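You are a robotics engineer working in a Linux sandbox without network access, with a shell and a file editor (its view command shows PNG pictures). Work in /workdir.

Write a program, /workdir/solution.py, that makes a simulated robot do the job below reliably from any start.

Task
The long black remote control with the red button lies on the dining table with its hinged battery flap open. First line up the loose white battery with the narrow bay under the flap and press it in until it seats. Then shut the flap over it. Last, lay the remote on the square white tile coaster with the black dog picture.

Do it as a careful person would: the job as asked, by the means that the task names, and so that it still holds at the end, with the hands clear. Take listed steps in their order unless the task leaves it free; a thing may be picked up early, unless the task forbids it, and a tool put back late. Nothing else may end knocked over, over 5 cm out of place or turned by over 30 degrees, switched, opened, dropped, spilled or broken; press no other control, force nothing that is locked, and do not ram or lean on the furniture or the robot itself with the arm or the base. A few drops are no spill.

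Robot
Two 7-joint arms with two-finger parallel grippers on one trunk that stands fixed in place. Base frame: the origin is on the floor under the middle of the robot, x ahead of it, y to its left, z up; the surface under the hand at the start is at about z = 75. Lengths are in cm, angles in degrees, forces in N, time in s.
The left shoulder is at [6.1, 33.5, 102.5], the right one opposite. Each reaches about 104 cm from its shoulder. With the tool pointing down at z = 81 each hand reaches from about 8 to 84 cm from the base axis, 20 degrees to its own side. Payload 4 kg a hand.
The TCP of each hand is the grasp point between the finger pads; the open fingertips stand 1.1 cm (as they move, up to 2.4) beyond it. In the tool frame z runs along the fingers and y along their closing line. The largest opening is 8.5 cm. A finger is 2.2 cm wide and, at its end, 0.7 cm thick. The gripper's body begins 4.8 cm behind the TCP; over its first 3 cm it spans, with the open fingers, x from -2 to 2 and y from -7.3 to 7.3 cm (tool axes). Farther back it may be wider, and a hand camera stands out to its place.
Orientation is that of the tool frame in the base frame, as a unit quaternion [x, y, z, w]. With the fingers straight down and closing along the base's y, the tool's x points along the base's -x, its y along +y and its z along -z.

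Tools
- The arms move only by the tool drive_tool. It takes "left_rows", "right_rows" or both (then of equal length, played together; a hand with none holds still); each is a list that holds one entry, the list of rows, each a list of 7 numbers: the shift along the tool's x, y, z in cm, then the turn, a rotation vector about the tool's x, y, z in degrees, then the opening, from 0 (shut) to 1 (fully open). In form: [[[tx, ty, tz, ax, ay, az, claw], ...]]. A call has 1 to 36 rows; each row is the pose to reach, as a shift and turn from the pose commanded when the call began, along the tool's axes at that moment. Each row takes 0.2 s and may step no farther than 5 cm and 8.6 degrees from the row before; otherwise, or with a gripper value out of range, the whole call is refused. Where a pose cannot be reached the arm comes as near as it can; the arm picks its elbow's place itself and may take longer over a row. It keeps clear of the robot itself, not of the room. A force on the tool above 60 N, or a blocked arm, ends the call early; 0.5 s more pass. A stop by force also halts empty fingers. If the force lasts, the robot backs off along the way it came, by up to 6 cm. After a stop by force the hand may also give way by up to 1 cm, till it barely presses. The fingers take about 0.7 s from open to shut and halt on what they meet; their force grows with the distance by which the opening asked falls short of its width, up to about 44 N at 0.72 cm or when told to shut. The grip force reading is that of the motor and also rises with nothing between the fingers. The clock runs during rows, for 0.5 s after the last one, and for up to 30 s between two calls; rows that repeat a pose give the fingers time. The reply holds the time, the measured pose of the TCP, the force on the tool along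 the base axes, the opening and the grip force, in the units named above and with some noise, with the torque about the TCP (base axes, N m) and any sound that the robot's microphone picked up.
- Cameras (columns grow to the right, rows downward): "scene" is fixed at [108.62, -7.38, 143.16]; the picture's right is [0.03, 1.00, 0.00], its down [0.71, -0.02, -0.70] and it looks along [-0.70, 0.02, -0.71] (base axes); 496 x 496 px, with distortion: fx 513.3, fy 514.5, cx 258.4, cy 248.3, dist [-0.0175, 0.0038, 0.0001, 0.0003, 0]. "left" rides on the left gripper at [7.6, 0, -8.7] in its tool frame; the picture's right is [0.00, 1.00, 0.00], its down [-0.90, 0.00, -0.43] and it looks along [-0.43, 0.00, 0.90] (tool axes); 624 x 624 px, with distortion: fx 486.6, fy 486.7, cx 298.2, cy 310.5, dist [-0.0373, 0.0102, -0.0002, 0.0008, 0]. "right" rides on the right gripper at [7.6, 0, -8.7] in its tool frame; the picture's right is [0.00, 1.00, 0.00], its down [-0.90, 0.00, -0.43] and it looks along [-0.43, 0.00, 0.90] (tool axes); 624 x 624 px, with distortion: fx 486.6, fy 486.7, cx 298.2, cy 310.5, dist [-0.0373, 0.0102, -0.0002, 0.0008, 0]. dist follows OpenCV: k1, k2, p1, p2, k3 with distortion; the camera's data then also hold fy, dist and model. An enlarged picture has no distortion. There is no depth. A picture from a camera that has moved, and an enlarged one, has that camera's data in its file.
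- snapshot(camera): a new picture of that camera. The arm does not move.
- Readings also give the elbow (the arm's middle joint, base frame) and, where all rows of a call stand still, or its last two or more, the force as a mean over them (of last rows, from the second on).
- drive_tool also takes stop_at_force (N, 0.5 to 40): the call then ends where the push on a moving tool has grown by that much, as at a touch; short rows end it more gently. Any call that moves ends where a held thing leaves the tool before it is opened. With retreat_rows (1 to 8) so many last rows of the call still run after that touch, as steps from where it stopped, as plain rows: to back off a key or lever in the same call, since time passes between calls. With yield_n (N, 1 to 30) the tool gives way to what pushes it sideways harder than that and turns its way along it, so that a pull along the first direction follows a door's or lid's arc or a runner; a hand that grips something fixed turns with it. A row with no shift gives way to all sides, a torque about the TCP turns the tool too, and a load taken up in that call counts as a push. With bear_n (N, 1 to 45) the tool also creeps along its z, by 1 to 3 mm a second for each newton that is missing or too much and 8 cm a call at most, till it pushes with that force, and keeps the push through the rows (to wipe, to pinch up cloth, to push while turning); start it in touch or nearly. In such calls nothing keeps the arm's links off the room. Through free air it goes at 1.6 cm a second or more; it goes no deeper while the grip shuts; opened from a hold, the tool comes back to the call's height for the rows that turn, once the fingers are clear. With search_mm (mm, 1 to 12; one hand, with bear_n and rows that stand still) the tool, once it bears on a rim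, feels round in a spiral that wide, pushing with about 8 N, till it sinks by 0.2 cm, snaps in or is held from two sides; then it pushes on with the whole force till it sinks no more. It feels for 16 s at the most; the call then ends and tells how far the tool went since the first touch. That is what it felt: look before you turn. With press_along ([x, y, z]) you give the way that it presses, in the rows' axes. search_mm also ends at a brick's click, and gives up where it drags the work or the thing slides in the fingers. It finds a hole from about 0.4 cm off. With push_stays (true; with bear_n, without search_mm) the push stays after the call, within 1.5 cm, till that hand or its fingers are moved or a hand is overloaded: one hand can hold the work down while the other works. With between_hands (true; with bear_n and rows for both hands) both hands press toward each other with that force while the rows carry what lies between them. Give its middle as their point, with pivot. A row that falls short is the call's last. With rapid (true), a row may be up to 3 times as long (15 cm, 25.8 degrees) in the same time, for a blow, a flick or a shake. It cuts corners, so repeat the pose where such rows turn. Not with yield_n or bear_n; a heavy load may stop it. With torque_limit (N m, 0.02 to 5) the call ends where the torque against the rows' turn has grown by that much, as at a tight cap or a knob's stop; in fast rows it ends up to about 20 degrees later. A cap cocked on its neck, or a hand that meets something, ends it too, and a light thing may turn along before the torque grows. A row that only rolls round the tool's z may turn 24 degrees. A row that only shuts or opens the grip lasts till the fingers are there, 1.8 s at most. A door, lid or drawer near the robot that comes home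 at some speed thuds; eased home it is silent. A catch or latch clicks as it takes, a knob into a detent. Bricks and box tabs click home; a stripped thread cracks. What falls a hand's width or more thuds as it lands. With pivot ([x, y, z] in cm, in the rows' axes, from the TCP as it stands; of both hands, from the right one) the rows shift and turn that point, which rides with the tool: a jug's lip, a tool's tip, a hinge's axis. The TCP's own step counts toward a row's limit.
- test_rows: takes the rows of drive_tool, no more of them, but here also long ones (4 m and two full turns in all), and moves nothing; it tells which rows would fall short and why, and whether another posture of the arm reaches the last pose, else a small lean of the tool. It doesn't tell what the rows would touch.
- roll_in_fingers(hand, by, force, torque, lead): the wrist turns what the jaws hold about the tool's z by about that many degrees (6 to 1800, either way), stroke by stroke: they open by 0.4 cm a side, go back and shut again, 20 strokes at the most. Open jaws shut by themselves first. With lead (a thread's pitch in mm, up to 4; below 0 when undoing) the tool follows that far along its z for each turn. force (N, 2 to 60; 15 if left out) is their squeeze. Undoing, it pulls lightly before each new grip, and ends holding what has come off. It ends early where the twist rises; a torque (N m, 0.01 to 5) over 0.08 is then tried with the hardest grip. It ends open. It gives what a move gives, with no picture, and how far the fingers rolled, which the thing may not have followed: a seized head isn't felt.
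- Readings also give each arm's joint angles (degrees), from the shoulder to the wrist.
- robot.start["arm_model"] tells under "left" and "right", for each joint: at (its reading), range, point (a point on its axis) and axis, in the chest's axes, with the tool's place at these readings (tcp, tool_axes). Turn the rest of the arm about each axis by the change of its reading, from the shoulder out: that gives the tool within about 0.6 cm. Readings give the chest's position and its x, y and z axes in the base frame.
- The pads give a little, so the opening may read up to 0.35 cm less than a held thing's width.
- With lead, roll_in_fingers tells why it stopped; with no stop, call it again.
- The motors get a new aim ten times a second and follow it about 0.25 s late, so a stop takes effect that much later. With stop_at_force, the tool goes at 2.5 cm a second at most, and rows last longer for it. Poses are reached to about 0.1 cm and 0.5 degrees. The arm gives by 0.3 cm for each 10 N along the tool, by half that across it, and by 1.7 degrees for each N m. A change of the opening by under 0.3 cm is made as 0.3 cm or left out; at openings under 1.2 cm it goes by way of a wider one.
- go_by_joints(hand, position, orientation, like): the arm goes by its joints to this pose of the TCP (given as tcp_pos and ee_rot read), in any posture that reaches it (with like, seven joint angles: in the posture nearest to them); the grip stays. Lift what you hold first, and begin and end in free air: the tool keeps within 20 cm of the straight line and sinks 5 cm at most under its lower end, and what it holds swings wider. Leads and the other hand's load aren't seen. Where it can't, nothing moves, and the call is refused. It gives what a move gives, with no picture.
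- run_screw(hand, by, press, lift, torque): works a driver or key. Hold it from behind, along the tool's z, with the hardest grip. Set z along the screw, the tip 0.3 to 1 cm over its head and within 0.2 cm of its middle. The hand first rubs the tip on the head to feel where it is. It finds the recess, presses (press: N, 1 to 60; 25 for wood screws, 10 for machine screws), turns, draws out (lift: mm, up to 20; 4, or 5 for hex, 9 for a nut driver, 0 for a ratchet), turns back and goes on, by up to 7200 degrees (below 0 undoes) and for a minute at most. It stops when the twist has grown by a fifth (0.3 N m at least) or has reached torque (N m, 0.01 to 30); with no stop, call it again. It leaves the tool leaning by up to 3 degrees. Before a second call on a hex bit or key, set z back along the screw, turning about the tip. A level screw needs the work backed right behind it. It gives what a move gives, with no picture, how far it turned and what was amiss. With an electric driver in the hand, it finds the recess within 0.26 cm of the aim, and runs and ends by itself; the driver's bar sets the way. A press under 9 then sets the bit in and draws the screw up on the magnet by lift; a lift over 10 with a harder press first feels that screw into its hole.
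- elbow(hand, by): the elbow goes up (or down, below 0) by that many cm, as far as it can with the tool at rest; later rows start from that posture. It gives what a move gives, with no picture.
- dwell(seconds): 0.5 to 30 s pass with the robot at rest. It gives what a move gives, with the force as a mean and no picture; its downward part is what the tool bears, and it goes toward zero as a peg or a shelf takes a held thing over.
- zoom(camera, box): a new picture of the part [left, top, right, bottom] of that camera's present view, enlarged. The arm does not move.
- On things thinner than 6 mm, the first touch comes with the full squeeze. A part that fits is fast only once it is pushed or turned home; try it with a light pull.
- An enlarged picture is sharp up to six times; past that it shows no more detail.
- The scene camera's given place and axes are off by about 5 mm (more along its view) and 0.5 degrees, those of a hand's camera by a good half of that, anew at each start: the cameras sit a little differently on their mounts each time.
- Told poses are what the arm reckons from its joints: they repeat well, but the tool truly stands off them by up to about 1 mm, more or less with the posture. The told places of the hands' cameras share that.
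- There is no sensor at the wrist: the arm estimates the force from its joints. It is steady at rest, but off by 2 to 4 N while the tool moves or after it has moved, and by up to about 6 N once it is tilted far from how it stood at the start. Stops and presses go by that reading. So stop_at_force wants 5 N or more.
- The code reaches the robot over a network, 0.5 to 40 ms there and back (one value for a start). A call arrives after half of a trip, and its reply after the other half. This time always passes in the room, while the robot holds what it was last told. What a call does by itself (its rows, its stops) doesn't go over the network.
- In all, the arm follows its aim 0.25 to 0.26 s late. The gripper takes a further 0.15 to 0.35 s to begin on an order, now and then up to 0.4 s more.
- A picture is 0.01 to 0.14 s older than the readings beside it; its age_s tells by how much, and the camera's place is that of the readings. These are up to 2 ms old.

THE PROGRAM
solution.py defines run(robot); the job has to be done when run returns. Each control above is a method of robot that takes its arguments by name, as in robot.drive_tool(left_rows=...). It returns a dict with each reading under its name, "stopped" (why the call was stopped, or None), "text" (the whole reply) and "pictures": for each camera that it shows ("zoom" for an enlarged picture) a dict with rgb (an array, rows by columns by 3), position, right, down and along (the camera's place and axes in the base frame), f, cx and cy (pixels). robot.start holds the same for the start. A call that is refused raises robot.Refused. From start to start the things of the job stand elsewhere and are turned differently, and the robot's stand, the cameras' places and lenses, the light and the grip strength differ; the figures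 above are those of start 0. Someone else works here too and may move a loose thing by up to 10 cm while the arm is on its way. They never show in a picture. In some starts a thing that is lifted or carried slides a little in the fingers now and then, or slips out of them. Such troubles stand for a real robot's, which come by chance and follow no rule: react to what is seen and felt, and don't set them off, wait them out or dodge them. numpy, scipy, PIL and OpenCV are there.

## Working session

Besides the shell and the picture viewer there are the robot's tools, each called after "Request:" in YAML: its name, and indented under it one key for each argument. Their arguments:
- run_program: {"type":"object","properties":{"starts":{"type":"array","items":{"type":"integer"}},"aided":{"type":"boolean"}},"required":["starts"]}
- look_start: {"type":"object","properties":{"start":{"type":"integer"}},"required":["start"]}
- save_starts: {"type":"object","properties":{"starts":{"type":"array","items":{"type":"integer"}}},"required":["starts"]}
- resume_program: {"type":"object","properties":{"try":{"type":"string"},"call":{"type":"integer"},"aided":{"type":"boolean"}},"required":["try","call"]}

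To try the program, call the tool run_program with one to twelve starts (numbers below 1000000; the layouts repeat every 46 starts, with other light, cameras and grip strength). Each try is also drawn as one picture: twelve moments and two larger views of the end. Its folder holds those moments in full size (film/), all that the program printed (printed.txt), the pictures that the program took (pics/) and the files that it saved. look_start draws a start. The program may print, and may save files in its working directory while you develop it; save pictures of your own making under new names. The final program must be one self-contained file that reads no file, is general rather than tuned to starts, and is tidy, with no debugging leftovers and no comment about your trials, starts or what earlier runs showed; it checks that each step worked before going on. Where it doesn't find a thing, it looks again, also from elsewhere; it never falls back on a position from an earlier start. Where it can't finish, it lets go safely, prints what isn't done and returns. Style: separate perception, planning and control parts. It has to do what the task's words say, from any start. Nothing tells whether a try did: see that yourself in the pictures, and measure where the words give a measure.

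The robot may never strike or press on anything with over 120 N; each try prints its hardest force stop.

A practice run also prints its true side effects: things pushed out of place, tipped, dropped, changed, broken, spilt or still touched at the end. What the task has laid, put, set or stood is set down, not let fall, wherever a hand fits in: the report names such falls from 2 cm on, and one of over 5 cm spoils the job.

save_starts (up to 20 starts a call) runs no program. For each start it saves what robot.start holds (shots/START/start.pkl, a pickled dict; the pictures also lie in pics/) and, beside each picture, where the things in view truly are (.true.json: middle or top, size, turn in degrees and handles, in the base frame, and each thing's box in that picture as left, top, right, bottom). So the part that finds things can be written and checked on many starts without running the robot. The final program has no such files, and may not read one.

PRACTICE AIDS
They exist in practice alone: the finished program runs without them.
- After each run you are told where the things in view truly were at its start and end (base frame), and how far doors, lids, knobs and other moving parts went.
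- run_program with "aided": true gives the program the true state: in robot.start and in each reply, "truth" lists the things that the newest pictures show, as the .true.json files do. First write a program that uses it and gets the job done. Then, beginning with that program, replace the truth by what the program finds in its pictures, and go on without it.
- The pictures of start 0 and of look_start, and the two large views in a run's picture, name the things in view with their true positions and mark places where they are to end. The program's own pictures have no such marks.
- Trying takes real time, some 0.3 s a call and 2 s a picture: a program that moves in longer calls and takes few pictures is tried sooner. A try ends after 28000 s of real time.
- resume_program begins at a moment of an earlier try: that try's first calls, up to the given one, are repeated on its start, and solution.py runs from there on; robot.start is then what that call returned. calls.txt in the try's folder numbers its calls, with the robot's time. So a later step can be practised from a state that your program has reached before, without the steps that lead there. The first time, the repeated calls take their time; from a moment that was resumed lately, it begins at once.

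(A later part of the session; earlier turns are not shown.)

```bash
cd /workdir; cat src/a_head.py src/c_plan.py
```

```text
"""Seat the loose battery in the remote control, shut its flap and lay the remote on the coaster.

The file has four parts: shapes and geometry, perception, planning and control.
Lengths are in cm, angles in degrees, forces in N; places are in the robot's base frame.
"""
import itertools
from collections import Counter
from dataclasses import dataclass, replace
from functools import cached_property, lru_cache

import cv2
import numpy as np
from scipy import ndimage
from scipy.spatial import cKDTree
from scipy.spatial.transform import Rotation

# ======================================================================================
# Shapes and geometry
# ======================================================================================

HANDS = ("left", "right")
X, Y, Z = np.eye(3)
TABLE_Z = 75.0
FULL_GAP = 8.5
CAMERA = np.array([7.6, 0.0, -8.7])      # a hand's camera in the tool frame

# The remote's frame: origin under its middle, x across it toward the bay's plus contact,
# y along it toward the red button, z up.
REMOTE_WIDTH = 7.2
REMOTE_LENGTH = 17.5
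RED_BUTTON = np.array([0.0, 6.3, 2.3])
HINGE = np.array([0.0, -3.95, 2.2])
SEAT = np.array([0.0, -6.21, 1.1])       # middle of the seated battery
PLATE_HEIGHT = 0.4                       # the floor of the bay
FLAP_OPEN = 118.0

# The battery's frame: origin at its middle, x toward its plus end.
BATTERY_RADIUS = 0.7
BATTERY_LENGTH = 4.9
NUB_LENGTH = 0.08

COASTER_SIDE = 10.0
COASTER_HEIGHT = 0.8


class Trouble(Exception):
    """A step could not be carried out as planned."""
    blame = 0.5                          # how much this speaks against the grip that was used


class Slip(Trouble):
    blame = 0.15


def sind(angle):
    return np.sin(np.radians(angle))


def cosd(angle):
    return np.cos(np.radians(angle))


def wrap(angle):
    return (angle + 180.0) % 360.0 - 180.0


def frame(place=(0.0, 0.0, 0.0), axis=Z, angle=0.0):
    """4 x 4 pose: turned by angle about axis, with its origin at place."""
    pose = np.eye(4)
    pose[:3, :3] = cv2.Rodrigues(np.radians(angle) * np.asarray(axis, float))[0]
    pose[:3, 3] = place
    return pose


def turn(axis, angle):
    return frame(axis=axis, angle=angle)


def shifted(pose, step):
    """The pose moved by a step along the base axes."""
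    return frame(step) @ pose


def carry(pose, points):
    """Points given in a frame, expressed in the frame's parent."""
    return np.asarray(points) @ pose[:3, :3].T + pose[:3, 3]


def backed(tool, distance):
    """A tool pose drawn back along its fingers."""
    return tool @ frame(-distance * Z)


def pointing(place, heading, tilt=0.0):
    """Tool pose with the fingers down and the camera toward heading; tilt swings the fingers that way too."""
    return frame(place, Z, heading) @ turn(X, 180.0) @ turn(Y, tilt)


inverse = np.linalg.inv


def box(xs, ys, zs):
    return np.array(list(itertools.product(xs, ys, zs)), float)


def bevelled_box(xs, ys, zs, bevel):
    inset = [(low + bevel, high - bevel) for low, high in (xs, ys, zs)]
    return np.vstack([box(xs, inset[1], inset[2]), box(inset[0], ys, inset[2]), box(inset[0], inset[1], zs)])


def cylinder(radius, xs, sides=24):
    return np.array([[x, radius * cosd(a), radius * sind(a)] for x in xs for a in np.arange(sides) * 360 / sides])


def flap_frame(angle):
    """The flap in the remote's frame: origin on the hinge, -y along the flap, z out of its top."""
    return frame(HINGE, X, -angle)


def remote_shape(flap):
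    """Shapes are lists of convex parts, each given by its corners."""
    width = (-REMOTE_WIDTH / 2, REMOTE_WIDTH / 2)
    body = bevelled_box(width, (-3.75, 8.75), (0.0, 2.0), 0.25)
    plate = box(width, (-8.7, -3.5), (0.0, PLATE_HEIGHT))
    tabs = [box(xs, (-6.9, -5.52), (PLATE_HEIGHT, 1.5)) for xs in ((-2.9, -2.6), (2.6, 2.9))]
    shell = np.vstack([box(width, (-4.85, -0.15), (0.1,)), box(width, (-4.8, -0.48), (-1.6,))])
    lip = box((-1.25, 1.25), (-5.9, -4.7), (-0.45, -0.1))
    return [body, plate, *tabs, carry(flap_frame(flap), shell), carry(flap_frame(flap), lip)]


BATTERY_SHAPE = [cylinder(BATTERY_RADIUS + 0.01, (-BATTERY_LENGTH / 2, BATTERY_LENGTH / 2 - NUB_LENGTH))]
COASTER_SHAPE = [box(*[(-COASTER_SIDE / 2, COASTER_SIDE / 2)] * 2, (0.0, COASTER_HEIGHT))]


def fingertip(gap):
    """How far the fingertips stand beyond the TCP at this opening."""
    return float(np.interp(gap, (0.0, 1.4, 2.6, 5.08, 7.32, 8.5), (2.42, 2.42, 2.37, 2.08, 1.54, 1.1)))


def pad_shape(gap):
    """The two finger pads, in the tool frame."""
    half, tip = gap / 2, fingertip(gap)
    outline = [(1.1, tip - 3.75), (1.1, tip - 0.45), (0.97, tip - 0.13), (0.65, tip)]
    return [np.array([[sign * x, side * y, z] for x, z in outline for sign in (1, -1) for y in (half, half + 0.68)])
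            for side in (1, -1)]


def finger_shape(gap):
    """Pads, finger backs and links, in the tool frame."""
    half, tip = gap / 2, fingertip(gap)
    knuckle_y, knuckle_z = np.interp(gap, (0, FULL_GAP), (5.8, 6.6)), np.interp(gap, (0, FULL_GAP), (-6.3, -9.2))
    back = box((-0.75, 0.75), (half + 0.6, half + 1.35), (tip - 4.4, tip - 0.6))
    joint = box((-1.4, 1.4), (half + 0.3, half + 2.9), (tip - 5.0, tip - 3.8))
    link = np.vstack([box((-1.4, 1.4), (half + 1.9, half + 2.9), (tip - 4.9, tip - 3.9)),
                      box((-1.4, 1.4), (knuckle_y - 0.6, knuckle_y + 0.6), (knuckle_z - 0.6, knuckle_z + 0.6))])
    inner = np.vstack([box((-2, 2), (half + 0.2, half + 1.4), (tip - 5.2, tip - 4.2)),
                       box((-2, 2), (0.7, 1.9), (-8.0,))])
    return pad_shape(gap) + [part * (1, side, 1) for part in (back, joint, link, inner) for side in (1, -1)]


def gripper_shape(gap):
    """The whole hand up to the wrist, in the tool frame."""
    return finger_shape(gap) + [
        box((-2.0, 2.0), (-3.8, 3.8), (-8.0, -4.8)), carry(turn(Y, -90), cylinder(4.6, (-31.0, -8.0), 8)),
        box((-5.3, -3.5), (-2.0, 2.0), (-13.0, -8.5)), box((6.5, 10.2), (-2.2, 2.2), (-11.5, -7.5)),
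        box((0.0, 8.7), (-5.0, 5.0), (-17.0, -13.5))]


def placed(shape, pose):
    return [carry(pose, part) for part in shape]


def cloud(shape, spacing=0.5):
    """Points spread over a shape, for distance checks."""
    points = []
    for part in shape:
        for a, b in itertools.combinations(part, 2):
            points.append(np.linspace(a, b, int(np.linalg.norm(b - a) / spacing) + 2))
    points = np.vstack(points)
    return points[np.unique(np.round(points / spacing), axis=0, return_index=True)[1]]


@dataclass(frozen=True)
class Thing:
    """How a thing lies. Only where it rests on another one is it raised over the table or tilted."""
    x: float
    y: float
    yaw: float
    base: float = 0.0                    # height of its underside's middle over the table
    tilt_x: float = 0.0
    tilt_y: float = 0.0
    origin_height = 0.0

    @property
    def pose(self):
        place = (self.x, self.y, TABLE_Z + self.base + self.origin_height)
        return frame(place, Z, self.yaw) @ turn(Y, self.tilt_y) @ turn(X, self.tilt_x)

    @property
    def shape(self):
        return placed(self.parts, self.pose)

    def laid(self, x, y, yaw, base=0.0):
        return replace(self, x=x, y=y, yaw=yaw, base=base, tilt_x=0.0, tilt_y=0.0)

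    def footprint(self, count=5):
        """A grid of points on its underside, in its own frame."""
        spread = [np.linspace(-side / 2, side / 2, count) for side in self.size]
        return box(*spread, (-self.origin_height,))

    def is_under(self, points, margin=0.0):
        """Which of the points are over its footprint?"""
        return np.all(np.abs(carry(inverse(self.pose), points)[..., :2]) < np.array(self.size) / 2 + margin, axis=-1)


@dataclass(frozen=True)
class Remote(Thing):
    flap: float = FLAP_OPEN
    size = (REMOTE_WIDTH, REMOTE_LENGTH)

    @property
    def parts(self):
        return remote_shape(self.flap)


class Battery(Thing):
    """Its yaw points to the plus end once that is known."""
    size, parts, origin_height = (BATTERY_LENGTH, 2 * BATTERY_RADIUS), BATTERY_SHAPE, BATTERY_RADIUS


class Coaster(Thing):
    size, parts = (COASTER_SIDE, COASTER_SIDE), COASTER_SHAPE


def apart(a, b):
    return float(np.hypot(a.x - b.x, a.y - b.y))


def lies_in_bay(battery, remote):
    """Does the battery lie level and lengthwise between the contacts?"""
    across, along, _ = carry(inverse(remote.pose), battery.pose[:3, 3]) - SEAT
    return (abs(across) < 0.5 and abs(along) < 0.65 and abs(battery.tilt_y) < 8
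            and abs(sind(battery.yaw - remote.yaw)) < sind(10))


# ======================================================================================
# Planning
# ======================================================================================

APPROACH = 9.0                           # a grip is looked at from this far back along the fingers
LEAST_ROOM, AMPLE_ROOM = 0.6, 2.5        # clearance that is needed, and that is enough
LEAST_RUN_OUT, AMPLE_RUN_OUT = 18, 30    # table that is wanted beyond the bay, for the battery can roll
HIGHEST_LIFT = 4.5                       # things are carried low over the table
EASY = 0.8                               # most strain at a place of our own choosing
BATTERY_BITE = 0.3                       # how far the fingertips go below the battery's axis
BAY_LEAN = 15.0                          # the hand leans away from the open flap by this much
BATTERY_IN_BAY = frame(SEAT, X, BAY_LEAN)
BATTERY_BY_BAY = shifted(BATTERY_IN_BAY, (0.0, -3.4, 1.6))


class Arm:
    """What an arm can reach, from its model."""

    def __init__(self, start, name):
        model = start["arm_model"][name]
        shoulder, elbow, wrist = np.array(model["point"])[[1, 3, 5]]
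        self.name = name
        self.shoulder = np.asarray(start["chest position"]) + shoulder @ np.asarray(start["chest axes"])
        self.upper, self.fore, self.hand = (np.linalg.norm(b - a) for a, b in
                                            ((shoulder, elbow), (elbow, wrist), (wrist, model["tcp"])))
        self.span = self.upper + self.fore - 1.5
        self.roll_sign = -np.sign(np.dot(model["axis"][6], np.asarray(model["tool_axes"])[2]))

    def to_wrist(self, tools):
        return tools[..., :3, 3] - self.hand * tools[..., :3, 2] - self.shoulder

    def azimuth(self, tools):
        line = self.to_wrist(tools)
        return np.degrees(np.arctan2(line[..., 1], line[..., 0]))

    def roll(self, tools):
        """How far the hand is rolled from having its camera on the far side; about what the last joint reads."""
        x, z = tools[..., :3, 0], tools[..., :3, 2]
        level = x + x[..., 2:] / (1 - z[..., 2:]) * (z - Z)
        return wrap(np.degrees(np.arctan2(level[..., 1], level[..., 0])) - self.azimuth(tools))

    def heading(self, tools):
        return self.azimuth(tools) + self.roll(tools)

    def strain(self, tools):
        """0 for a comfortable pose, 1 at the limit of the arm's stretch, roll, wrist bend or reach across the body."""
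        line = self.to_wrist(tools)
        stretch = np.linalg.norm(line, axis=-1)
        fold = np.arccos(np.clip((stretch ** 2 + self.fore ** 2 - self.upper ** 2) / (2 * stretch * self.fore), -1, 1))
        pitch, azimuth = np.arcsin(line[..., 2] / stretch) - fold, np.radians(self.azimuth(tools))
        forearm = np.stack([np.cos(pitch) * np.cos(azimuth), np.cos(pitch) * np.sin(azimuth), np.sin(pitch)], -1)
        bend = np.degrees(np.arccos(np.clip(np.sum(forearm * tools[..., :3, 2], axis=-1), -1, 1)))
        across = -np.sign(self.shoulder[1]) * np.degrees(azimuth)
        return np.maximum(0.0, np.max([1 + (stretch - self.span) / 8, (40 - stretch) / 10, (across - 25) / 45,
                                       (np.abs(self.roll(tools)) - 70) / 70, (bend - 80) / 25], axis=0))

    def within_reach(self, tool):
        """The pose drawn in toward the shoulder as far as needed."""
        line = self.to_wrist(tool)
        excess = max(0.0, 1 - np.sqrt(self.span ** 2 - line[2] ** 2) / np.hypot(*line[:2]))
        return shifted(tool, -excess * line * (1, 1, 0))

    def blend(self, a, b, shares, turned=None, roll=None):
        """Poses part way from a to b, turning the way round that the wrist allows."""
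        first = self.azimuth(a) + (self.roll(a) if roll is None else roll)
        last = self.heading(b)
        swing_a, swing_b = (Rotation.from_matrix(pointing(0, heading)[:3, :3].T @ tool[:3, :3]).as_rotvec(degrees=True)
                            for tool, heading in ((a, first), (b, last)))
        return [pointing(a[:3, 3] + share * (b[:3, 3] - a[:3, 3]), first + part * (last - first))
                @ turn(swing_a + part * (swing_b - swing_a), 1.0)
                for share, part in zip(shares, shares if turned is None else turned)]

    def path(self, waypoints, step, angle, roll=None):
        """Poses through the waypoints, after the first, at most step cm and about angle degrees apart."""
        poses = []
        for a, b in zip(waypoints, waypoints[1:]):
            probe = [a] + self.blend(a, b, np.arange(1, 9) / 8, roll=roll)
            swept = 8 * max(turned_by(p, q) for p, q in zip(probe, probe[1:]))
            count = max(1, int(np.ceil(max(np.linalg.norm(b[:3, 3] - a[:3, 3]) / step, swept / angle))))
            poses += self.blend(a, b, np.arange(1, count + 1) / count, roll=roll)
            roll = None
        return poses


def turned_by(a, b):
    return np.degrees(np.arccos(np.clip((np.trace(a[:3, :3].T @ b[:3, :3]) - 1) / 2, -1, 1)))


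@lru_cache(maxsize=None)
def gripper_cloud(gap):
    parts = gripper_shape(gap)
    return np.vstack([cloud(parts[:6], 0.4), cloud(parts[6:], 1.0)])


def nearest(tree, points, radius=0.0):
    """Least clearance, up to AMPLE_ROOM, between the points and balls of this radius round those of a tree."""
    far = AMPLE_ROOM + radius
    if tree.n:
        points = points[np.all((points > tree.mins - far) & (points < tree.maxes + far), axis=1)]
    if not tree.n or not len(points):
        return AMPLE_ROOM
    return min(far, tree.query(points, distance_upper_bound=far)[0].min()) - radius


def cramped(room):
    """Cost of a small clearance."""
    return (1 - room / AMPLE_ROOM) ** 2 * 2


# ---- ways to hold and press the things -------------------------------------------------

@dataclass(frozen=True, eq=False)
class Grip:
    name: tuple
    hold: np.ndarray                     # the tool in the thing's frame
    opening: float
    width: float
    lift: float                          # how high the thing is carried; 0 to drag it
    cost: float


def body_grips(flap):
    """Across the remote's width, upright or slanted from either end, wherever the flap leaves room."""
    own = cKDTree(cloud(remote_shape(flap), 0.3))
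    for along, heading, tilt in itertools.product((1.0, 3.0, 5.0, 6.5, -2.3), (90, -90), (0, 15, 30, 42, 54)):
        hold = backed(pointing((0.0, along, 0.35 + 1.1 * sind(tilt)), heading, tilt), fingertip(REMOTE_WIDTH))
< truncated lines 372-409 >
...in (0, 90, 180, 270) for tilt in (0, 20, 35, 50)]


def flap_push(angle, heading):
    """The shut hand in the remote's frame, with the edge of its fingertips on the flap at this angle."""
    return backed(pointing(carry(flap_frame(angle), (0.0, -4.2, 0.0)) + (0.0, 1.1, 0.1), heading), fingertip(0.0))


def behind_flap(heading):
    return backed(pointing((0.0, 2.0, 5.8), heading), fingertip(0.0))


def battery_push(height, heading):
    """The shut hand in the remote's frame, with its fingertips at this height over the bay."""
    return backed(pointing((0.0, SEAT[1] - 0.2, height), heading), fingertip(0.0))


def pressing_poses(heading):
    return np.array([shifted(behind_flap(heading), 5 * Z), behind_flap(heading), flap_push(60, heading),
                     flap_push(0, heading), battery_push(1.8, heading), battery_push(10.0, heading)])


def bay_poses(grip):
    return np.array([BATTERY_BY_BAY @ grip.hold, BATTERY_IN_BAY @ grip.hold, backed(BATTERY_IN_BAY @ grip.hold, 6.0)])


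# ---- choosing the hand, the grip, the place and the way --------------------------------

def shortlist(goals, costs):
    """Indices of some of the cheapest goals, and of the cheapest in each patch of the table."""
    order = [k for k in np.argsort(costs) if np.isfinite(costs[k])]
    patches = {}
    for k in order:
        patches.setdefault((goals[k].x // 8, goals[k].y // 8, goals[k].yaw // 120), k)
    return sorted({*order[:21:3], *list(patches.values())[:25]})


@dataclass(frozen=True)
class Plan:
    arm: Arm
    grip: Grip
    route: list                          # tool poses from the grip on
    goal: object = None                  # the thing as it is to lie


class Planner:
    """Plans for one scene. Each kind of plan comes as a series, the cheapest first."""

    def __init__(self, arms, scene, blame, padding):
        """blame holds what speaks against each arm and grip; padding is added round the other things on the table."""
        self.arms, self.scene, self.blame, self.padding = arms, scene, blame, padding
        things = {"remote": scene.remote, "battery": scene.battery, "coaster": scene.coaster}
        self.trees = {name: cKDTree(cloud(thing.shape, 0.4) if thing else np.zeros((0, 3)))
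                      for name, thing in things.items()}
        self.trees["clutter"] = cKDTree(scene.clutter)

    def room(self, tool, points, ignore):
        """Clearance of points that ride with the tool, from all but the things named."""
        points = carry(tool, points)
        return min(nearest(tree, points, self.padding if name == "clutter" else 0.0)
                   for name, tree in self.trees.items() if name not in ignore)

    def hand_room(self, tool, gap, ignore):
        """Clearance of the hand on its way down to a pose."""
        way = [backed(tool, back) for back in (0, 2, 5, APPROACH)] + [shifted(backed(tool, APPROACH), 5 * Z)]
        return min(self.room(pose, gripper_cloud(gap), ignore) for pose in way)

    def grasps(self, thing, grips, ignore):
        """(cost, arm, grip) for each grip that an arm can take on the thing as it lies."""
        options = []
        for arm, grip in itertools.product(self.arms, grips):
            tool = thing.pose @ grip.hold
            strain = arm.strain(np.array([tool, backed(tool, 4.0)])).max()
            blame = self.blame[arm.name, grip.name]
            room = self.hand_room(tool, grip.opening, ignore) if strain <= 1 and blame < 1 else 0.0
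            if room >= LEAST_ROOM:
                options.append((grip.cost + strain ** 2 + cramped(room) + blame, arm, grip))
        return sorted(options, key=lambda option: option[0])

    def route(self, arm, grip, load, start, end, lifts, ignore):
        """A low way to carry a load: straight if that is clear, else round or over. (cost, tool poses) or None."""
        points = np.vstack([gripper_cloud(grip.width), load])
        line = (end[:3, 3] - start[:3, 3]) * (1, 1, 0)
        sideways = np.cross(Z, line) / max(np.linalg.norm(line), 1e-6)
        bends = [(0.5, 0.5, 0), (0.6, 0.0, 0), (1.0, 0.0, 0), (0.4, 1.0, 0)]
        bends += [(share, turned, side * aside) for aside in (6, 12, 18) for side in (1, -1)
                  for share, turned in ((0.5, 0.5), (0.8, 1.0), (0.3, 0.0))]
        best = None
        for lift, (share, turned, aside) in itertools.product(lifts, bends):
            cost = 0.25 * (lift - lifts[0]) + 0.03 * abs(aside) + 0.1 * abs(share - turned)
            if best and cost >= best[0] - 0.05:
                continue
            first, last = (shifted(pose, max(0.0, start[2, 3] + lift - pose[2, 3]) * Z) for pose in (start, end))
            middle = shifted(arm.blend(first, last, [share], [turned])[0], aside * sideways)
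            poses = arm.path([first, middle, last, end], 2.0, 12.0)
            if arm.strain(np.array(poses)).max() > 1.03 or on_map(self.scene.inland, middle[:3, 3]) < 2.0 and aside:
                continue
            rooms = np.array(list(itertools.takewhile(lambda room: room >= LEAST_ROOM,
                                                      (self.room(pose, points, ignore) for pose in poses))))
            cost += 0.15 * cramped(rooms).sum()
            if len(rooms) < len(poses) or best and cost >= best[0]:
                continue
            lowered = (shifted(pose, (start[2, 3] - pose[2, 3]) * Z) for pose in poses)
            cost += min(1.0, 0.2 * sum(self.room(pose, load, ignore) < 1.0 for pose in lowered))
            if best is None or cost < best[0]:
                best = cost, [start, first, middle, last, end]
        return best

    def transfers(self, name, thing, grips, goals, costs):
        """Plans that carry a thing to one of the goals."""
        poses = np.array([goal.pose for goal in goals]).reshape(-1, 4, 4)
        options = []
        for cost, arm, grip in self.grasps(thing, grips, {"remote", "battery", "coaster"} if thing.base else {name}):
            start, ends = thing.pose @ grip.hold, poses @ grip.hold
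            strain = arm.strain(ends)
            effort = (np.linalg.norm(poses[:, :2, 3] - thing.pose[:2, 3], axis=1) * 0.015
                      + np.abs(arm.heading(ends) - arm.heading(start)) * 0.003) * (1 if grip.lift else 3)
            total = np.where(strain <= 1, cost + costs + strain ** 2 + effort, np.inf)
            options += [(total[k], arm, grip, goals[k]) for k in shortlist(goals, total)]
        plans = []
        for cost, arm, grip, goal in sorted(options, key=lambda option: option[0])[:150]:
            while plans and plans[0][0] < cost + 0.3:
                yield plans.pop(0)[1]
            ignore = {name, "coaster"} if goal.base else {name}
            end = goal.pose @ grip.hold
            if self.hand_room(end, grip.opening, ignore) < LEAST_ROOM:
                continue
            load = carry(inverse(thing.pose @ grip.hold), self.trees[name].data)
            lift = grip.lift + max(0.0, goal.base - thing.base)
            lifts = (lift, min(lift + 2.0, HIGHEST_LIFT)) if grip.lift else (0.0,)
            way = self.route(arm, grip, load, thing.pose @ grip.hold, end, lifts, ignore)
            if way:
                plans = sorted(plans + [(cost + way[0], Plan(arm, grip, way[1], goal))], key=lambda entry: entry[0])
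        yield from (plan for _, plan in plans)

    def picks(self, grips):
        """The grasps on the battery that there would be with the remote out of the way."""
        return self.grasps(self.scene.battery, grips, {"battery", "remote"})

    def battery_looks(self):
        """Plans that bring a hand's camera to where it sees an end of the battery."""
        battery = self.scene.battery
        for _, arm, grip in self.grasps(battery, END_LOOKS, {"battery"}):
            tool = battery.pose @ grip.hold
            sight = np.linspace(carry(tool, CAMERA), battery.pose[:3, 3], 60)[:-7]
            if self.room(np.eye(4), sight, {"battery", "coaster"}) > 0.5:
                yield Plan(arm, grip, [tool])

    def supported(self, remote):
        """Does the remote lie flat on the table, with table under the places that get pressed?"""
        return remote.base == 0 and on_map(self.scene.inland, carry(remote.pose, SEAT - 2 * Y)) > 0.5

    def run_out(self, poses):
        """How much table there is, straight on from the open end of a remote at each of these poses."""
        track = np.array([(0.0, -REMOTE_LENGTH / 2 - way, 0.0, 1.0) for way in range(AMPLE_RUN_OUT)])
        on_table = on_map(self.scene.inland, track @ np.swapaxes(poses, -1, -2)) > 0
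        return np.logical_and.accumulate(on_table, axis=-1).sum(axis=-1)

    def insertions(self):
        """Plans that take the battery to the bay, with its plus end to the plus contact."""
        remote, battery = self.scene.remote, self.scene.battery
        if not self.supported(remote) or nearest(self.trees["coaster"], self.trees["remote"].data) < 0.3:
            return
        for _, arm, grip in self.grasps(battery, UPRIGHT_GRIPS, {"battery"}):
            if self.bay_is_free(remote, arm, grip):
                start, (beside, seated, _) = battery.pose @ grip.hold, remote.pose @ bay_poses(grip)
                load = carry(inverse(grip.hold), cloud(BATTERY_SHAPE))
                way = self.route(arm, grip, load, start, beside, (grip.lift, 3.2, HIGHEST_LIFT), {"battery"})
                if way:
                    yield Plan(arm, grip, way[1] + [seated])

    def bay_is_free(self, remote, arm, grip):
        tools = remote.pose @ bay_poses(grip)
        return arm.strain(tools).max() <= 1 and all(
            self.room(tool, gripper_cloud(2.2), {"battery", "remote"}) >= LEAST_ROOM for tool in tools[:3])

    def presses(self, remote=None):
        """Plans that bring a shut hand upright over the bay and the flap."""
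        remote = remote or self.scene.remote
        options = []
        for arm, heading in itertools.product(self.arms if self.supported(remote) else (), (90, -90)):
            tools = remote.pose @ pressing_poses(heading)
            grip = Grip(("press", heading), behind_flap(heading), opening=0.0, width=0.0, lift=0.0, cost=0.0)
            strain, blame = arm.strain(tools).max(), self.blame[arm.name, grip.name]
            room = min(self.room(tool, gripper_cloud(0.0), {"battery", "remote", "coaster"}) for tool in tools)
            if strain <= 1 and blame < 1 and room >= LEAST_ROOM:
                options.append((strain + blame, Plan(arm, grip, list(tools), heading)))
        return [plan for _, plan in sorted(options, key=lambda option: option[0])]

    def layings(self):
        """Plans that lay the remote on the middle of the coaster."""
        remote, goals = self.scene.remote, self.on_coaster()
        grips = [grip for grip in remote_grips(round(remote.flap, -1)) if grip.lift]
        return self.transfers("remote", remote, grips, goals, np.zeros(len(goals)))

    def on_coaster(self):
        coaster = self.scene.coaster
        return [self.scene.remote.laid(coaster.x, coaster.y, yaw, COASTER_HEIGHT) for yaw in range(0, 360, 10)]

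    def free_places(self, thing, margins, yaw_step):
        """New places on the bare table for a thing, with a cost for lying near anything."""
        grid = table_grid(0.5, 1.0)
        room = self.scene.inland - 2.0
        for name, margin in margins.items():
            if self.trees[name].n:
                flat = cKDTree(self.trees[name].data[:, :2])
                room = np.minimum(room, flat.query(grid[..., :2], distance_upper_bound=20.0)[0].clip(0, 20) - margin)
        spots = grid[::2, ::2][room[::2, ::2] > 0]
        spots = spots[np.any([np.linalg.norm(spots - arm.shoulder, axis=1) < arm.span + 12 for arm in self.arms], 0)]
        goals, costs = [], []
        for yaw in range(0, 360, yaw_step):
            least = on_map(room, spots[:, None] + carry(turn(Z, yaw), thing.footprint())).min(axis=1)
            if abs(wrap(yaw - thing.yaw)) < 20:
                least[np.hypot(spots[:, 0] - thing.x, spots[:, 1] - thing.y) < 4] = 0
            goals += [thing.laid(x, y, yaw) for x, y, _ in spots[least > 0]]
            costs += list(0.1 * np.maximum(0, 4 - least[least > 0]))
        return goals, np.array(costs)

    def remote_moves(self, to_insert, to_shut):
        """Plans that move the remote to where the steps still to come can be done, or else nearer to there."""
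        remote, battery = self.scene.remote, self.scene.battery
        goals, costs = self.free_places(remote, {"clutter": 4.0, "battery": 5.0, "coaster": 2.5}, 15)
        poses = np.array([goal.pose for goal in goals]).reshape(-1, 1, 4, 4)

        def least_strain(choices):
            strain = np.min([arm.strain(poses @ holds).max(axis=1) + cost for arm, holds, cost in choices]
                            or [np.zeros(len(goals))], axis=0)
            return np.where(strain <= EASY, strain ** 2, 3 + np.minimum(strain, 4) / 2)

        ends = np.array([goal.pose for goal in self.on_coaster()])
        finals = [(arm, grip.hold[None], grip.cost) for arm, grip in itertools.product(self.arms, remote_grips(0))
                  if grip.cost < 0.5 and arm.strain(ends @ grip.hold).min() <= EASY]
        costs = costs + least_strain(finals) * (0.5 if to_shut else 1.0)
        if to_shut:
            costs += least_strain([(arm, pressing_poses(heading)[[0, 3]], 0.0)
                                   for arm in self.arms for heading in (90, -90)])
        if to_insert:
            costs += least_strain([(arm, bay_poses(grip), 0.0) for _, arm, grip in self.picks(UPRIGHT_GRIPS)])
            costs += 0.03 * (AMPLE_RUN_OUT - self.run_out(poses[:, 0]))
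            toward = (battery.pose[:3, 3] - (poses[:, 0] @ BATTERY_BY_BAY)[:, :3, 3]) * (1, 1, 0)
            behind_bay = np.maximum(0, np.sum(toward * poses[:, 0, :3, 1], axis=1))
            costs += 0.025 * np.linalg.norm(toward, axis=1) + 0.03 * behind_bay
        return self.transfers("remote", remote, remote_grips(round(remote.flap / 3) * 3), goals, costs)

    def battery_moves(self):
        """Plans that move the battery to where an upright hand can take it."""
        battery, remote, grips = self.scene.battery, self.scene.remote, BATTERY_GRIPS
        goals, costs = self.free_places(battery, {"clutter": 7.0, "remote": 6.0, "coaster": 4.0}, 30)
        poses = np.array([goal.pose for goal in goals]).reshape(-1, 4, 4)
        strain = np.min([arm.strain(poses @ grip.hold) for arm in self.arms for grip in UPRIGHT_GRIPS], axis=0)
        if battery.base:                 # it lies on the remote: lean away from the flap, and come upright on the way
            lean = BAY_LEAN * np.sign(carry(inverse(battery.pose) @ remote.pose, HINGE)[1])
            grips = [battery_grip(heading, tilt, lean) for heading in (0, 180) for tilt in (0, 20, 35)]
            goals = [replace(goal, tilt_x=-lean) for goal in goals]
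        return self.transfers("battery", battery, grips, goals, np.where(strain <= EASY, costs + strain, np.inf))
```

```bash
cd /workdir; sed -n 120,170p src/c_plan.py
```

```text
def body_grips(flap):
    """Across the remote's width, upright or slanted from either end, wherever the flap leaves room."""
    own = cKDTree(cloud(remote_shape(flap), 0.3))
    for along, heading, tilt in itertools.product((1.0, 3.0, 5.0, 6.5, -2.3), (90, -90), (0, 15, 30, 42, 54)):
        hold = backed(pointing((0.0, along, 0.35 + 1.1 * sind(tilt)), heading, tilt), fingertip(REMOTE_WIDTH))
        hand = np.vstack([carry(backed(hold, back), gripper_cloud(FULL_GAP)) for back in (-0.45, 1.5, 3.5, 6.0)])
        if nearest(own, hand[np.abs(hand[:, 0]) < 4.1]) > 0.8:
            yield Grip(("body", along, heading, tilt), hold, FULL_GAP, REMOTE_WIDTH, 2.5,
                       0.06 * abs(along - 1.0) + 0.012 * tilt)


def flap_grips(flap):
    """A pinch on the open flap's side, to draw in a remote whose body is out of reach."""
    for side, slant in itertools.product((1, -1), (25, 35, 45) if flap > 100 else ()):
        hold = np.eye(4)
        fingers, closing = np.array([side * sind(slant), cosd(slant), 0.0]), -side * Z
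        hold[:3] = np.c_[np.cross(closing, fingers), closing, fingers, (-1.5 * side, -3.2, -0.75)]
        yield Grip(("flap", side, slant), backed(flap_frame(flap) @ hold, fingertip(1.7)), 4.3, 1.7, 0.0, 1.5)


@lru_cache(maxsize=None)
def remote_grips(flap):
    return [*body_grips(flap), *flap_grips(flap)]


def battery_grip(heading, tilt=0, lean=0):
    """Upright grips across the battery suit the bay; the others only serve to fetch it."""
    width = BATTERY_LENGTH if heading % 180 else 2 * BATTERY_RADIUS
    bite = BATTERY_BITE + (0.08 if tilt or heading % 180 else 0.0)
    hold = turn(X, lean) @ pointing(0, heading, tilt) @ frame((0.7 * sind(tilt), 0.0, bite - fingertip(width)))
    return Grip(("battery", heading, tilt, lean), hold, width + 1.4, width, 1.5, 0.02 * tilt + 0.1 * width)


def end_look(end, out, heading, tilt):
    """The open hand in the battery's frame, with its camera this far out from the middle, looking at one end."""
    hold = turn(Z, end) @ pointing((out, 0.0, 19.0), heading, tilt) @ frame(-CAMERA)
    return Grip(("look", end, out, heading, tilt), hold, FULL_GAP, 0.0, 0.0, 0.03 * (14 - out) + 0.004 * tilt)


END_LOOKS = [end_look(end, out, *way)
             for end in (0, 180) for out in (8, 11, 14) for way in ((0, 0), (180, 45), (180, 60))]
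UPRIGHT_GRIPS = [battery_grip(heading) for heading in (0, 180)]
BATTERY_GRIPS = [battery_grip(heading, tilt) for heading in (0, 90, 180, 270) for tilt in (0, 20, 35, 50)]


def flap_push(angle, heading):
    """The shut hand in the remote's frame, with the edge of its fingertips on the flap at this angle."""
    return backed(pointing(carry(flap_frame(angle), (0.0, -4.2, 0.0)) + (0.0, 1.1, 0.1), heading), fingertip(0.0))
```

```bash
cd /workdir; cat src/d_act.py
```

```text
# ======================================================================================
# Control
# ======================================================================================

TRAVEL_Z = TABLE_Z + CLUTTER_TOP + 5.0
TRAVEL, CARRY, CREEP = (4.0, 6.5), (1.2, 4.0), (0.15, 1.0)      # cm and degrees per row
PADDINGS = (0.5, -0.1)                   # round other things: ample, and tight where there is no other way
SQUEEZE = 1.1                            # asking for this much less than a thing's width gives the full grip
MOST_ROWS = 36                           # in one call
MOST_ROUNDS = 30                         # of looking and taking a step


class Hand:
    """One arm with its gripper and camera."""

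    def __init__(self, robot, name):
        self.robot, self.name, self.arm = robot, name, Arm(robot.start, name)
        self.reading = robot.start
        self.aim = self.pose             # the commanded pose; it differs from the measured one after a push
        self.opening = self.gap
        self.sounds = ""
        self.holding = self.twisted = False
        self.usual_posture = [*self.joints[:6], 0.0]
        self.mount = camera_mount(View(robot.start["pictures"][name], self.pose, self.gap))

    @property
    def pose(self):
        pose = frame(self.reading[self.name + "_tcp_pos"])
        pose[:3, :3] = Rotation.from_quat(self.reading[self.name + "_ee_rot"]).as_matrix()
        return pose

    @property
    def gap(self):
        return self.reading[self.name + "_finger_gap"]

    @property
    def joints(self):
        return [float(angle) for angle in self.reading[self.name + "_joint angles"]]

    @property
    def roll(self):
        """The present roll, counted the way round that the last joint is wound."""
        joint = self.arm.roll_sign * self.joints[6]
        return joint + wrap(self.arm.roll(self.pose) - joint)

    @property
    def tip_height(self):
        """Height of the lowest point of the fingertips over the table."""
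        return carry(self.pose, np.vstack(pad_shape(self.gap)))[:, 2].min() - TABLE_Z

    def is_at(self, pose):
        return np.linalg.norm(self.pose[:3, 3] - pose[:3, 3]) < 1.5 and turned_by(self.pose, pose) < 6

    def rows(self, poses):
        rows, before, here = [], np.zeros(3), inverse(self.aim)
        for pose in poses:
            step = here @ pose
            short = Rotation.from_matrix(step[:3, :3]).as_rotvec(degrees=True)
            long = short * (1 - 360 / max(np.linalg.norm(short), 1e-9)) if short.any() else short
            before = min(short, long, key=lambda option: np.linalg.norm(option - before))
            rows.append([float(value) for value in (*step[:3, 3], *before, self.opening / FULL_GAP)])
        return {self.name + "_rows": [rows]}

    def drive(self, poses, **options):
        """One call through these poses. False if it was stopped."""
        self.reading = self.robot.drive_tool(**self.rows(poses), **options)
        self.sounds += str(self.reading.get("heard") or "")
        stopped, fell_short = self.reading["stopped"], "out of reach" in self.reading["text"]
        self.holding &= "left the tool" not in self.reading["text"] and self.gap > self.opening + 0.4
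        self.twisted |= fell_short or self.joints[5] * self.usual_posture[5] < 0
        held_off = np.linalg.norm(poses[-1][:3, 3] - self.pose[:3, 3]) > 0.35
        self.aim = poses[-1] if held_off and not stopped and not fell_short else self.pose
        return not stopped

    def follow(self, waypoints, pace, **options):
        """Go through the waypoints and settle. False if the move was stopped or fell short."""
        poses = self.arm.path([self.pose, *waypoints], *pace, roll=self.roll)
        poses = [self.arm.within_reach(pose) if pace == TRAVEL else pose for pose in poses]
        return all(self.drive(part + part[-1:] * 2, **options) and self.is_at(part[-1])
                   for part in (poses[k:k + 22] for k in range(0, len(poses), 22)))

    def move(self, *waypoints, pace=CARRY, **options):
        if not self.follow(waypoints, pace, **options):
            raise Trouble(f"the {self.name} hand did not get to its place")

    def way_to(self, goal):
        """Waypoints to a pose over the top of everything, unless it is close by."""
        if np.linalg.norm(self.pose[:3, 3] - goal[:3, 3]) < 3 and turned_by(self.pose, goal) < 15:
            return [goal]
        above = [shifted(pose, max(0.0, TRAVEL_Z - pose[2, 3]) * Z) for pose in (self.pose, goal)]
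        return [*map(self.arm.within_reach, above), goal]

    def untwist(self):
        """High over the table, bring an arm whose wrist has flipped or run into a stop back to its usual posture."""
        goal = lookouts(self.name)[0]
        self.follow([shifted(self.pose, max(0.0, goal[2, 3] - 5.0 - self.pose[2, 3]) * Z)], TRAVEL)
        if self.pose[2, 3] > TRAVEL_Z - 1:
            self.reading = self.robot.go_by_joints(
                hand=self.name, position=goal[:3, 3].tolist(), like=self.usual_posture,
                orientation=Rotation.from_matrix(goal[:3, :3]).as_quat().tolist())
            self.aim, self.twisted = self.pose, False

    def travel(self, goal, opening=FULL_GAP):
        if self.twisted:
            self.untwist()
        way = self.way_to(self.arm.within_reach(goal))
        if self.pose[2, 3] < TRAVEL_Z - 1 and len(way) > 1:
            self.move(way.pop(0), pace=TRAVEL)
        self.opening = opening
        self.move(*way, pace=TRAVEL)

    def park(self):
        waiting = lookouts(self.name)[1]
        if np.linalg.norm(self.pose[:3, 3] - waiting[:3, 3]) > 2:
            self.travel(waiting)

    def can_follow(self, waypoints):
        """Ask the arm whether it gets through the waypoints without falling short."""
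        way = [self.pose, *self.way_to(self.arm.within_reach(backed(waypoints[0], APPROACH))), *waypoints]
        for angle in (20, 35, 60, 90):
            poses = self.arm.path(way, 60.0, angle, self.roll)
            if len(poses) <= MOST_ROWS:
                break
        try:
            return not any("fall short" in key for key in self.robot.test_rows(**self.rows(poses)))
        except self.robot.Refused:
            return True

    def set_opening(self, opening):
        self.opening = opening
        self.drive([self.pose] * 2)

    def touch_down(self, depth, force):
        """Creep straight down by at most depth. True if something stopped the hand."""
        return not self.follow([shifted(self.pose, -depth * Z)], CREEP, stop_at_force=force)

    def press_down(self, forces, sound):
        """Press straight down, harder each time, until the sound is heard. True if it was."""
        for force in forces:
            if sound not in self.sounds:
                self.drive([shifted(self.pose, -depth * Z) for depth in np.linspace(0, 1.0 + 0.1 * force, 25)[1:]],
                           stop_at_force=force)
        return sound in self.sounds

    def release(self, opening):
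        """Open the fingers and draw them back gently."""
        self.set_opening(opening)
        self.follow([backed(self.pose, 3.0)], (0.5, 2.0))
        self.follow([self.arm.within_reach(backed(self.pose, APPROACH - 3.0))], CARRY)

    def look(self, around=None, radius=None):
        """A view from this hand's camera; enlarged to this radius round a place, if one is given."""
        picture = self.robot.snapshot(camera=self.name)["pictures"][self.name]
        if self.mount is None and self.gap > FULL_GAP - 0.1:
            self.mount = camera_mount(View(picture, self.pose, self.gap))
        view = View(picture, self.pose, self.gap, self.mount)
        if around is None:
            return view
        half = min(radius * view.scale(around), min(view.rgb.shape[:2]) / 2 - 1)
        centre = np.clip(view.project(around), half, np.array(view.rgb.shape[1::-1]) - 1 - half)
        zoomed = self.robot.zoom(camera=self.name, box=[int(edge) for edge in (*(centre - half), *(centre + half))])
        return View(zoomed["pictures"]["zoom"], self.pose, self.gap, self.mount)


def lookouts(name):
    """Poses from which a hand looks at the table: ahead, from the side (where it also waits), and spare ones."""
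    side = 1 if name == "left" else -1
    return [pointing((55, side * 18, 115), 0, 38), pointing((54, side * 38, 104), side * 130, -22),
            pointing((66, side * 8, 108), side * -20, 20), pointing((58, side * 32, 110), side * 15, 15)]


class Job:
    """Looks, takes the next step that the scene calls for, checks it, and looks again."""

    def __init__(self, robot):
        self.robot = robot
        self.hands = {name: Hand(robot, name) for name in HANDS}
        self.blame = Counter()
        self.scene = self.plan = None
        self.oriented = None             # the battery as last seen with its plus end known
        self.times_moved = 0             # how often the remote was put in a better place
        self.inserting = False           # the battery was last carried toward the bay, the right way round
        self.in_bay = self.seated = self.latched = False

    # ---- looking ----

    def scene_view(self):
        return View(self.robot.snapshot(camera="scene")["pictures"]["scene"])

    def look_round(self, stops):
        views = []
        for hand in sorted(self.hands.values(), key=lambda hand: hand.pose[2, 3]):
            for stop in stops:
                hand.travel(lookouts(hand.name)[stop])
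                views.append(hand.look())
        return views + [self.scene_view()]

    def survey(self, thorough):
        views = self.look_round((0, 2, 3, 1) if thorough else (0, 1))
        self.scene = read_scene(views, not self.in_bay, self.scene)
        remote, battery = self.scene.remote, self.scene.battery
        if self.inserting and (battery is None or lies_in_bay(battery, remote)):
            self.scene, self.in_bay = replace(self.scene, battery=None), True
        self.inserting = False
        self.latched &= remote.flap < 25
        if not (battery or self.in_bay or remote.base):
            raise Trouble("the battery is not in sight")

    # ---- shared moves ----

    def choose(self, plans):
        """The first of the plans that its arm can follow, or None."""
        for plan in itertools.islice(plans, 12):
            if self.hands[plan.arm.name].can_follow(plan.route):
                return plan
        return None

    def begin(self, plan, pose, opening):
        """Clear the other hand away and bring the plan's hand to a pose."""
        self.plan = plan
        for hand in self.hands.values():
            if hand.name != plan.arm.name:
                hand.park()
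        hand = self.hands[plan.arm.name]
        hand.travel(pose, opening)
        return hand

    def shut_on(self, hand, grip, name):
        hand.set_opening(grip.width - SQUEEZE)
        hand.holding = abs(hand.gap - grip.width) < 0.45
        if not hand.holding:
            hand.release(grip.opening)
            raise Trouble(f"the grip on the {name} missed")

    def take_remote(self, plan):
        remote, grip = self.scene.remote, plan.grip
        hand = self.begin(plan, backed(remote.pose @ grip.hold, APPROACH), grip.opening)
        remote = refind_remote(hand.look(), remote)
        hand.move(backed(remote.pose @ grip.hold, 4.0))
        remote = refind_remote(hand.look(), remote)
        hand.move(backed(remote.pose @ grip.hold, 3.0), remote.pose @ grip.hold, pace=(0.4, 2.0), stop_at_force=8)
        self.shut_on(hand, grip, "remote control")
        return hand

    def take_battery(self, plan):
        battery, grip = self.scene.battery, plan.grip
        hand = self.begin(plan, backed(battery.pose @ grip.hold, APPROACH), grip.opening)
        battery = refind_battery(hand.look(), battery)
        hand.move(backed(battery.pose @ grip.hold, 2.5))
        view = hand.look()
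        battery = refind_battery(view, battery)
        if grip in UPRIGHT_GRIPS and abs(wrap(with_polarity(view, battery).yaw - battery.yaw)) > 90:
            self.oriented = None
            raise Trouble("the battery lies the other way round")
        tool = battery.pose @ grip.hold
        hand.move(backed(tool, 1.8), backed(tool, 0.4), pace=(0.3, 2.0), stop_at_force=8)
        if battery.base:
            hand.follow([backed(tool, -0.3)], CREEP, stop_at_force=6)
        else:
            hand.move(tool, pace=CREEP, stop_at_force=8)
            felt_table = hand.touch_down(1.0, 6) and abs(hand.tip_height) < 0.5
            hand.move(shifted(tool, felt_table * hand.tip_height * Z))
        self.shut_on(hand, grip, "battery")
        return hand

    def convey(self, hand, waypoints, **options):
        """Carry what the hand holds through the waypoints."""
        arrived = hand.follow(waypoints, CARRY, **options)
        if not hand.holding:
            raise Slip("the thing slipped out of the fingers")
        if not arrived:
            raise Trouble("the hand was stopped while carrying")

    def set_down(self, hand, opening):
        hand.touch_down(TRAVEL_Z - TABLE_Z, 9)
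        hand.release(opening)

    def let_go(self):
        """Put down whatever a hand still holds, and draw low hands back."""
        for hand in self.hands.values():
            if hand.holding:
                self.set_down(hand, min(hand.gap + 1.4, FULL_GAP))
            elif hand.tip_height < 5.0:
                hand.follow([backed(hand.pose, 6.0)], (0.5, 2.0), stop_at_force=15)

    # ---- the steps ----

    def move_remote(self, plan):
        print(f"Moving the remote control with the {plan.arm.name} hand.")
        hand = self.take_remote(plan)
        self.convey(hand, plan.route[1:-1], **({} if plan.grip.lift else {"stop_at_force": 15}))
        if plan.grip.lift:
            hand.touch_down(plan.route[-2][2, 3] - plan.route[-1][2, 3] + 1.5, 9)
        hand.release(plan.grip.opening)
        self.times_moved += 1

    def move_battery(self, plan):
        print(f"Moving the battery with the {plan.arm.name} hand.")
        hand = self.take_battery(plan)
        self.convey(hand, plan.route[1:-1])
        self.set_down(hand, plan.grip.opening)

    def orient_battery(self, planner):
        """Find out which end of the battery is plus, unless it lies as it did when that was seen. True if known."""
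        battery, known = self.scene.battery, self.oriented
        if not (known and apart(known, battery) < 1.0 and abs(sind(known.yaw - battery.yaw)) < 0.2):
            plan = self.choose(planner.battery_looks())
            if plan is None:
                return False
            hand = self.begin(plan, plan.route[0], plan.grip.opening)
            view = hand.look(battery.pose[:3, 3], 5.0)
            self.oriented = with_polarity(view, refind_battery(view, battery))
            hand.park()
        self.scene = replace(self.scene, battery=self.oriented)
        return True

    def line_up(self, hand, remote, grasp, offset):
        """Look at the held battery and the bay, and bring the battery to this offset from its seat."""
        view = hand.look()
        grasp, fit = battery_in_hand(view, grasp)
        if fit.match < 0.45 or abs(grasp[0, 3]) > 1.3 or abs(grasp[2, 0]) > sind(12):
            raise Trouble("the battery sits badly in the fingers")
        remote = refind_remote(view, remote, view.cover(placed(BATTERY_SHAPE, view.tool @ grasp), 0.2))
        self.convey(hand, [remote.pose @ shifted(BATTERY_IN_BAY, offset) @ inverse(grasp)], stop_at_force=8)
        return remote, grasp

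    def enter_bay(self, hand, grasp):
        """Lower the held battery until it stands between the contacts."""
        remote, grasp = self.line_up(hand, self.scene.remote, grasp, (0.0, -0.6, 1.6))
        for aside in (0.0, 0.25, -0.25, 0.5, -0.5):
            remote, grasp = self.line_up(hand, remote, grasp, (aside, 0.0, 1.5))
            hand.touch_down(1.6, 6)
            if hand.holding and carry(inverse(remote.pose) @ hand.pose, grasp[:3, 3])[2] < SEAT[2] + 0.9:
                return
            self.convey(hand, [shifted(hand.pose, 0.8 * Z)])
        raise Trouble("the battery does not enter the bay")

    def insert_battery(self, plan):
        print(f"Putting the battery into the bay with the {plan.arm.name} hand.")
        hand = self.take_battery(plan)
        others = [other.look() for other in self.hands.values() if other is not hand] + [self.scene_view()]
        if any(bare_share(view, self.scene.remote) > 0.3 for view in others):
            raise Trouble("the remote control is not where it was")
        self.inserting = True
        self.convey(hand, plan.route[1:-1])
        hand.sounds = ""
        try:
            self.enter_bay(hand, inverse(plan.grip.hold))
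        except Trouble:
            if hand.holding:
                self.convey(hand, plan.route[-2:0:-1], stop_at_force=12)
            raise
        self.seated, self.in_bay = hand.press_down((16,), "snap"), True
        hand.release(2.0)

    def close_bay(self, plan):
        """Check the battery, press it home if it has not snapped in, then shut the flap."""
        remote, heading = self.scene.remote, plan.goal
        hand = self.begin(plan, remote.pose @ battery_push(10.0, heading), 0.0)
        view = hand.look()
        remote = refind_remote(view, remote)
        if remote.flap > 90 and not battery_in_bay(view, remote):
            self.in_bay = self.seated = False
            raise Trouble("the battery is not in the bay")
        if not self.seated:
            print("Pressing the battery home.")
            hand.sounds = ""
            hand.move(remote.pose @ battery_push(3.2, heading), stop_at_force=8)
            hand.touch_down(1.8, 6)
            snapped = hand.press_down((18, 30, 40), "snap")
            self.seated = snapped or -0.5 < hand.tip_height - SEAT[2] - BATTERY_RADIUS < 0.2
            hand.move(remote.pose @ battery_push(10.0, heading))
            if not self.seated:
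                self.in_bay = False
                raise Trouble("the battery does not seat")
            remote = refind_remote(hand.look(), remote)
        print(f"Shutting the flap with the {plan.arm.name} hand.")
        hand.sounds = ""
        start = remote.pose @ (behind_flap(heading) if remote.flap > 70 else flap_push(remote.flap + 25, heading))
        hand.move(shifted(start, (hand.pose[2, 3] - start[2, 3]) * Z))
        arc = [remote.pose @ flap_push(angle, heading) for angle in range(120, 5, -8) if angle < remote.flap + 20]
        hand.move(start, *arc, pace=(0.5, 2.0), stop_at_force=15)
        hand.touch_down(1.2, 6)
        self.latched = hand.press_down((18, 30, 40), "click") or hand.tip_height < HINGE[2] + 0.15
        hand.move(shifted(hand.pose, 6 * Z))
        if not self.latched:
            raise Trouble("the flap does not latch")

    def lay_remote(self, plan):
        print(f"Laying the remote control on the coaster with the {plan.arm.name} hand.")
        hand = self.take_remote(plan)
        self.convey(hand, plan.route[1:-1])
        hand.touch_down(plan.route[-2][2, 3] - plan.route[-1][2, 3] + 2.0, 9)
        hand.release(plan.grip.opening)

    # ---- the order of the steps ----

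    def planner(self, padding):
        return Planner([hand.arm for hand in self.hands.values()], self.scene, self.blame, padding)

    def choices(self, padding):
        """(step, plans) in the order in which they are to be tried."""
        planner = self.planner(padding)
        if self.in_bay:
            yield (self.lay_remote, planner.layings()) if self.latched else (self.close_bay, planner.presses())
            yield self.move_remote, planner.remote_moves(to_insert=False, to_shut=not self.latched)
        elif self.scene.remote.base:
            yield self.move_remote, planner.remote_moves(to_insert=False, to_shut=True)
        elif self.scene.battery.base:
            yield self.move_battery, planner.battery_moves()
        elif planner.picks(UPRIGHT_GRIPS) and self.orient_battery(planner):
            planner = self.planner(padding)
            steps = [(self.insert_battery, planner.insertions() if planner.presses() else ()),
                     (self.move_remote, planner.remote_moves(to_insert=True, to_shut=True))]
            near_edge = planner.run_out(self.scene.remote.pose) < LEAST_RUN_OUT
            yield from reversed(steps) if near_edge and self.times_moved < 2 else steps
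            if apart(self.scene.battery, self.scene.remote) < REMOTE_LENGTH:
                yield self.move_battery, planner.battery_moves()
        else:
            yield self.move_battery, planner.battery_moves()
            if planner.picks(BATTERY_GRIPS):
                yield self.move_remote, planner.remote_moves(to_insert=False, to_shut=True)

    def take_next_step(self):
        for padding in PADDINGS:
            for step, plans in self.choices(padding):
                plan = self.choose(plans)
                if plan:
                    return step(plan)
        self.plan = None
        raise Trouble("no way to go on is in sight")

    def left_to_do(self):
        done = {"seat the battery": self.seated, "shut the flap": self.latched,
                "lay the remote control on the coaster": self.latched and self.scene.on_coaster}
        return [step for step in done if not done[step]]

    def run(self):
        at_a_loss = 0                    # rounds in a row that gave no plan
        for _ in range(MOST_ROUNDS):
            self.plan = None
            try:
                self.survey(thorough=at_a_loss > 0)
                if not self.left_to_do():
                    print("Done: the battery is seated, the flap is shut and the remote control lies on the coaster.")
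                    return
                self.take_next_step()
            except (Trouble, self.robot.Refused) as trouble:
                print(f"Trouble: {trouble}.")
                self.let_go()
                if self.plan:
                    self.blame[self.plan.arm.name, self.plan.grip.name] += getattr(trouble, "blame", Trouble.blame)
                    at_a_loss = 0
                    continue
            self.blame = Counter({way: blame / 2 for way, blame in self.blame.items()})
            at_a_loss = 0 if self.plan else at_a_loss + 1
            if at_a_loss == 3:
                break
        print("Not done:", "; ".join(self.left_to_do()))


def run(robot):
    Job(robot).run()
```

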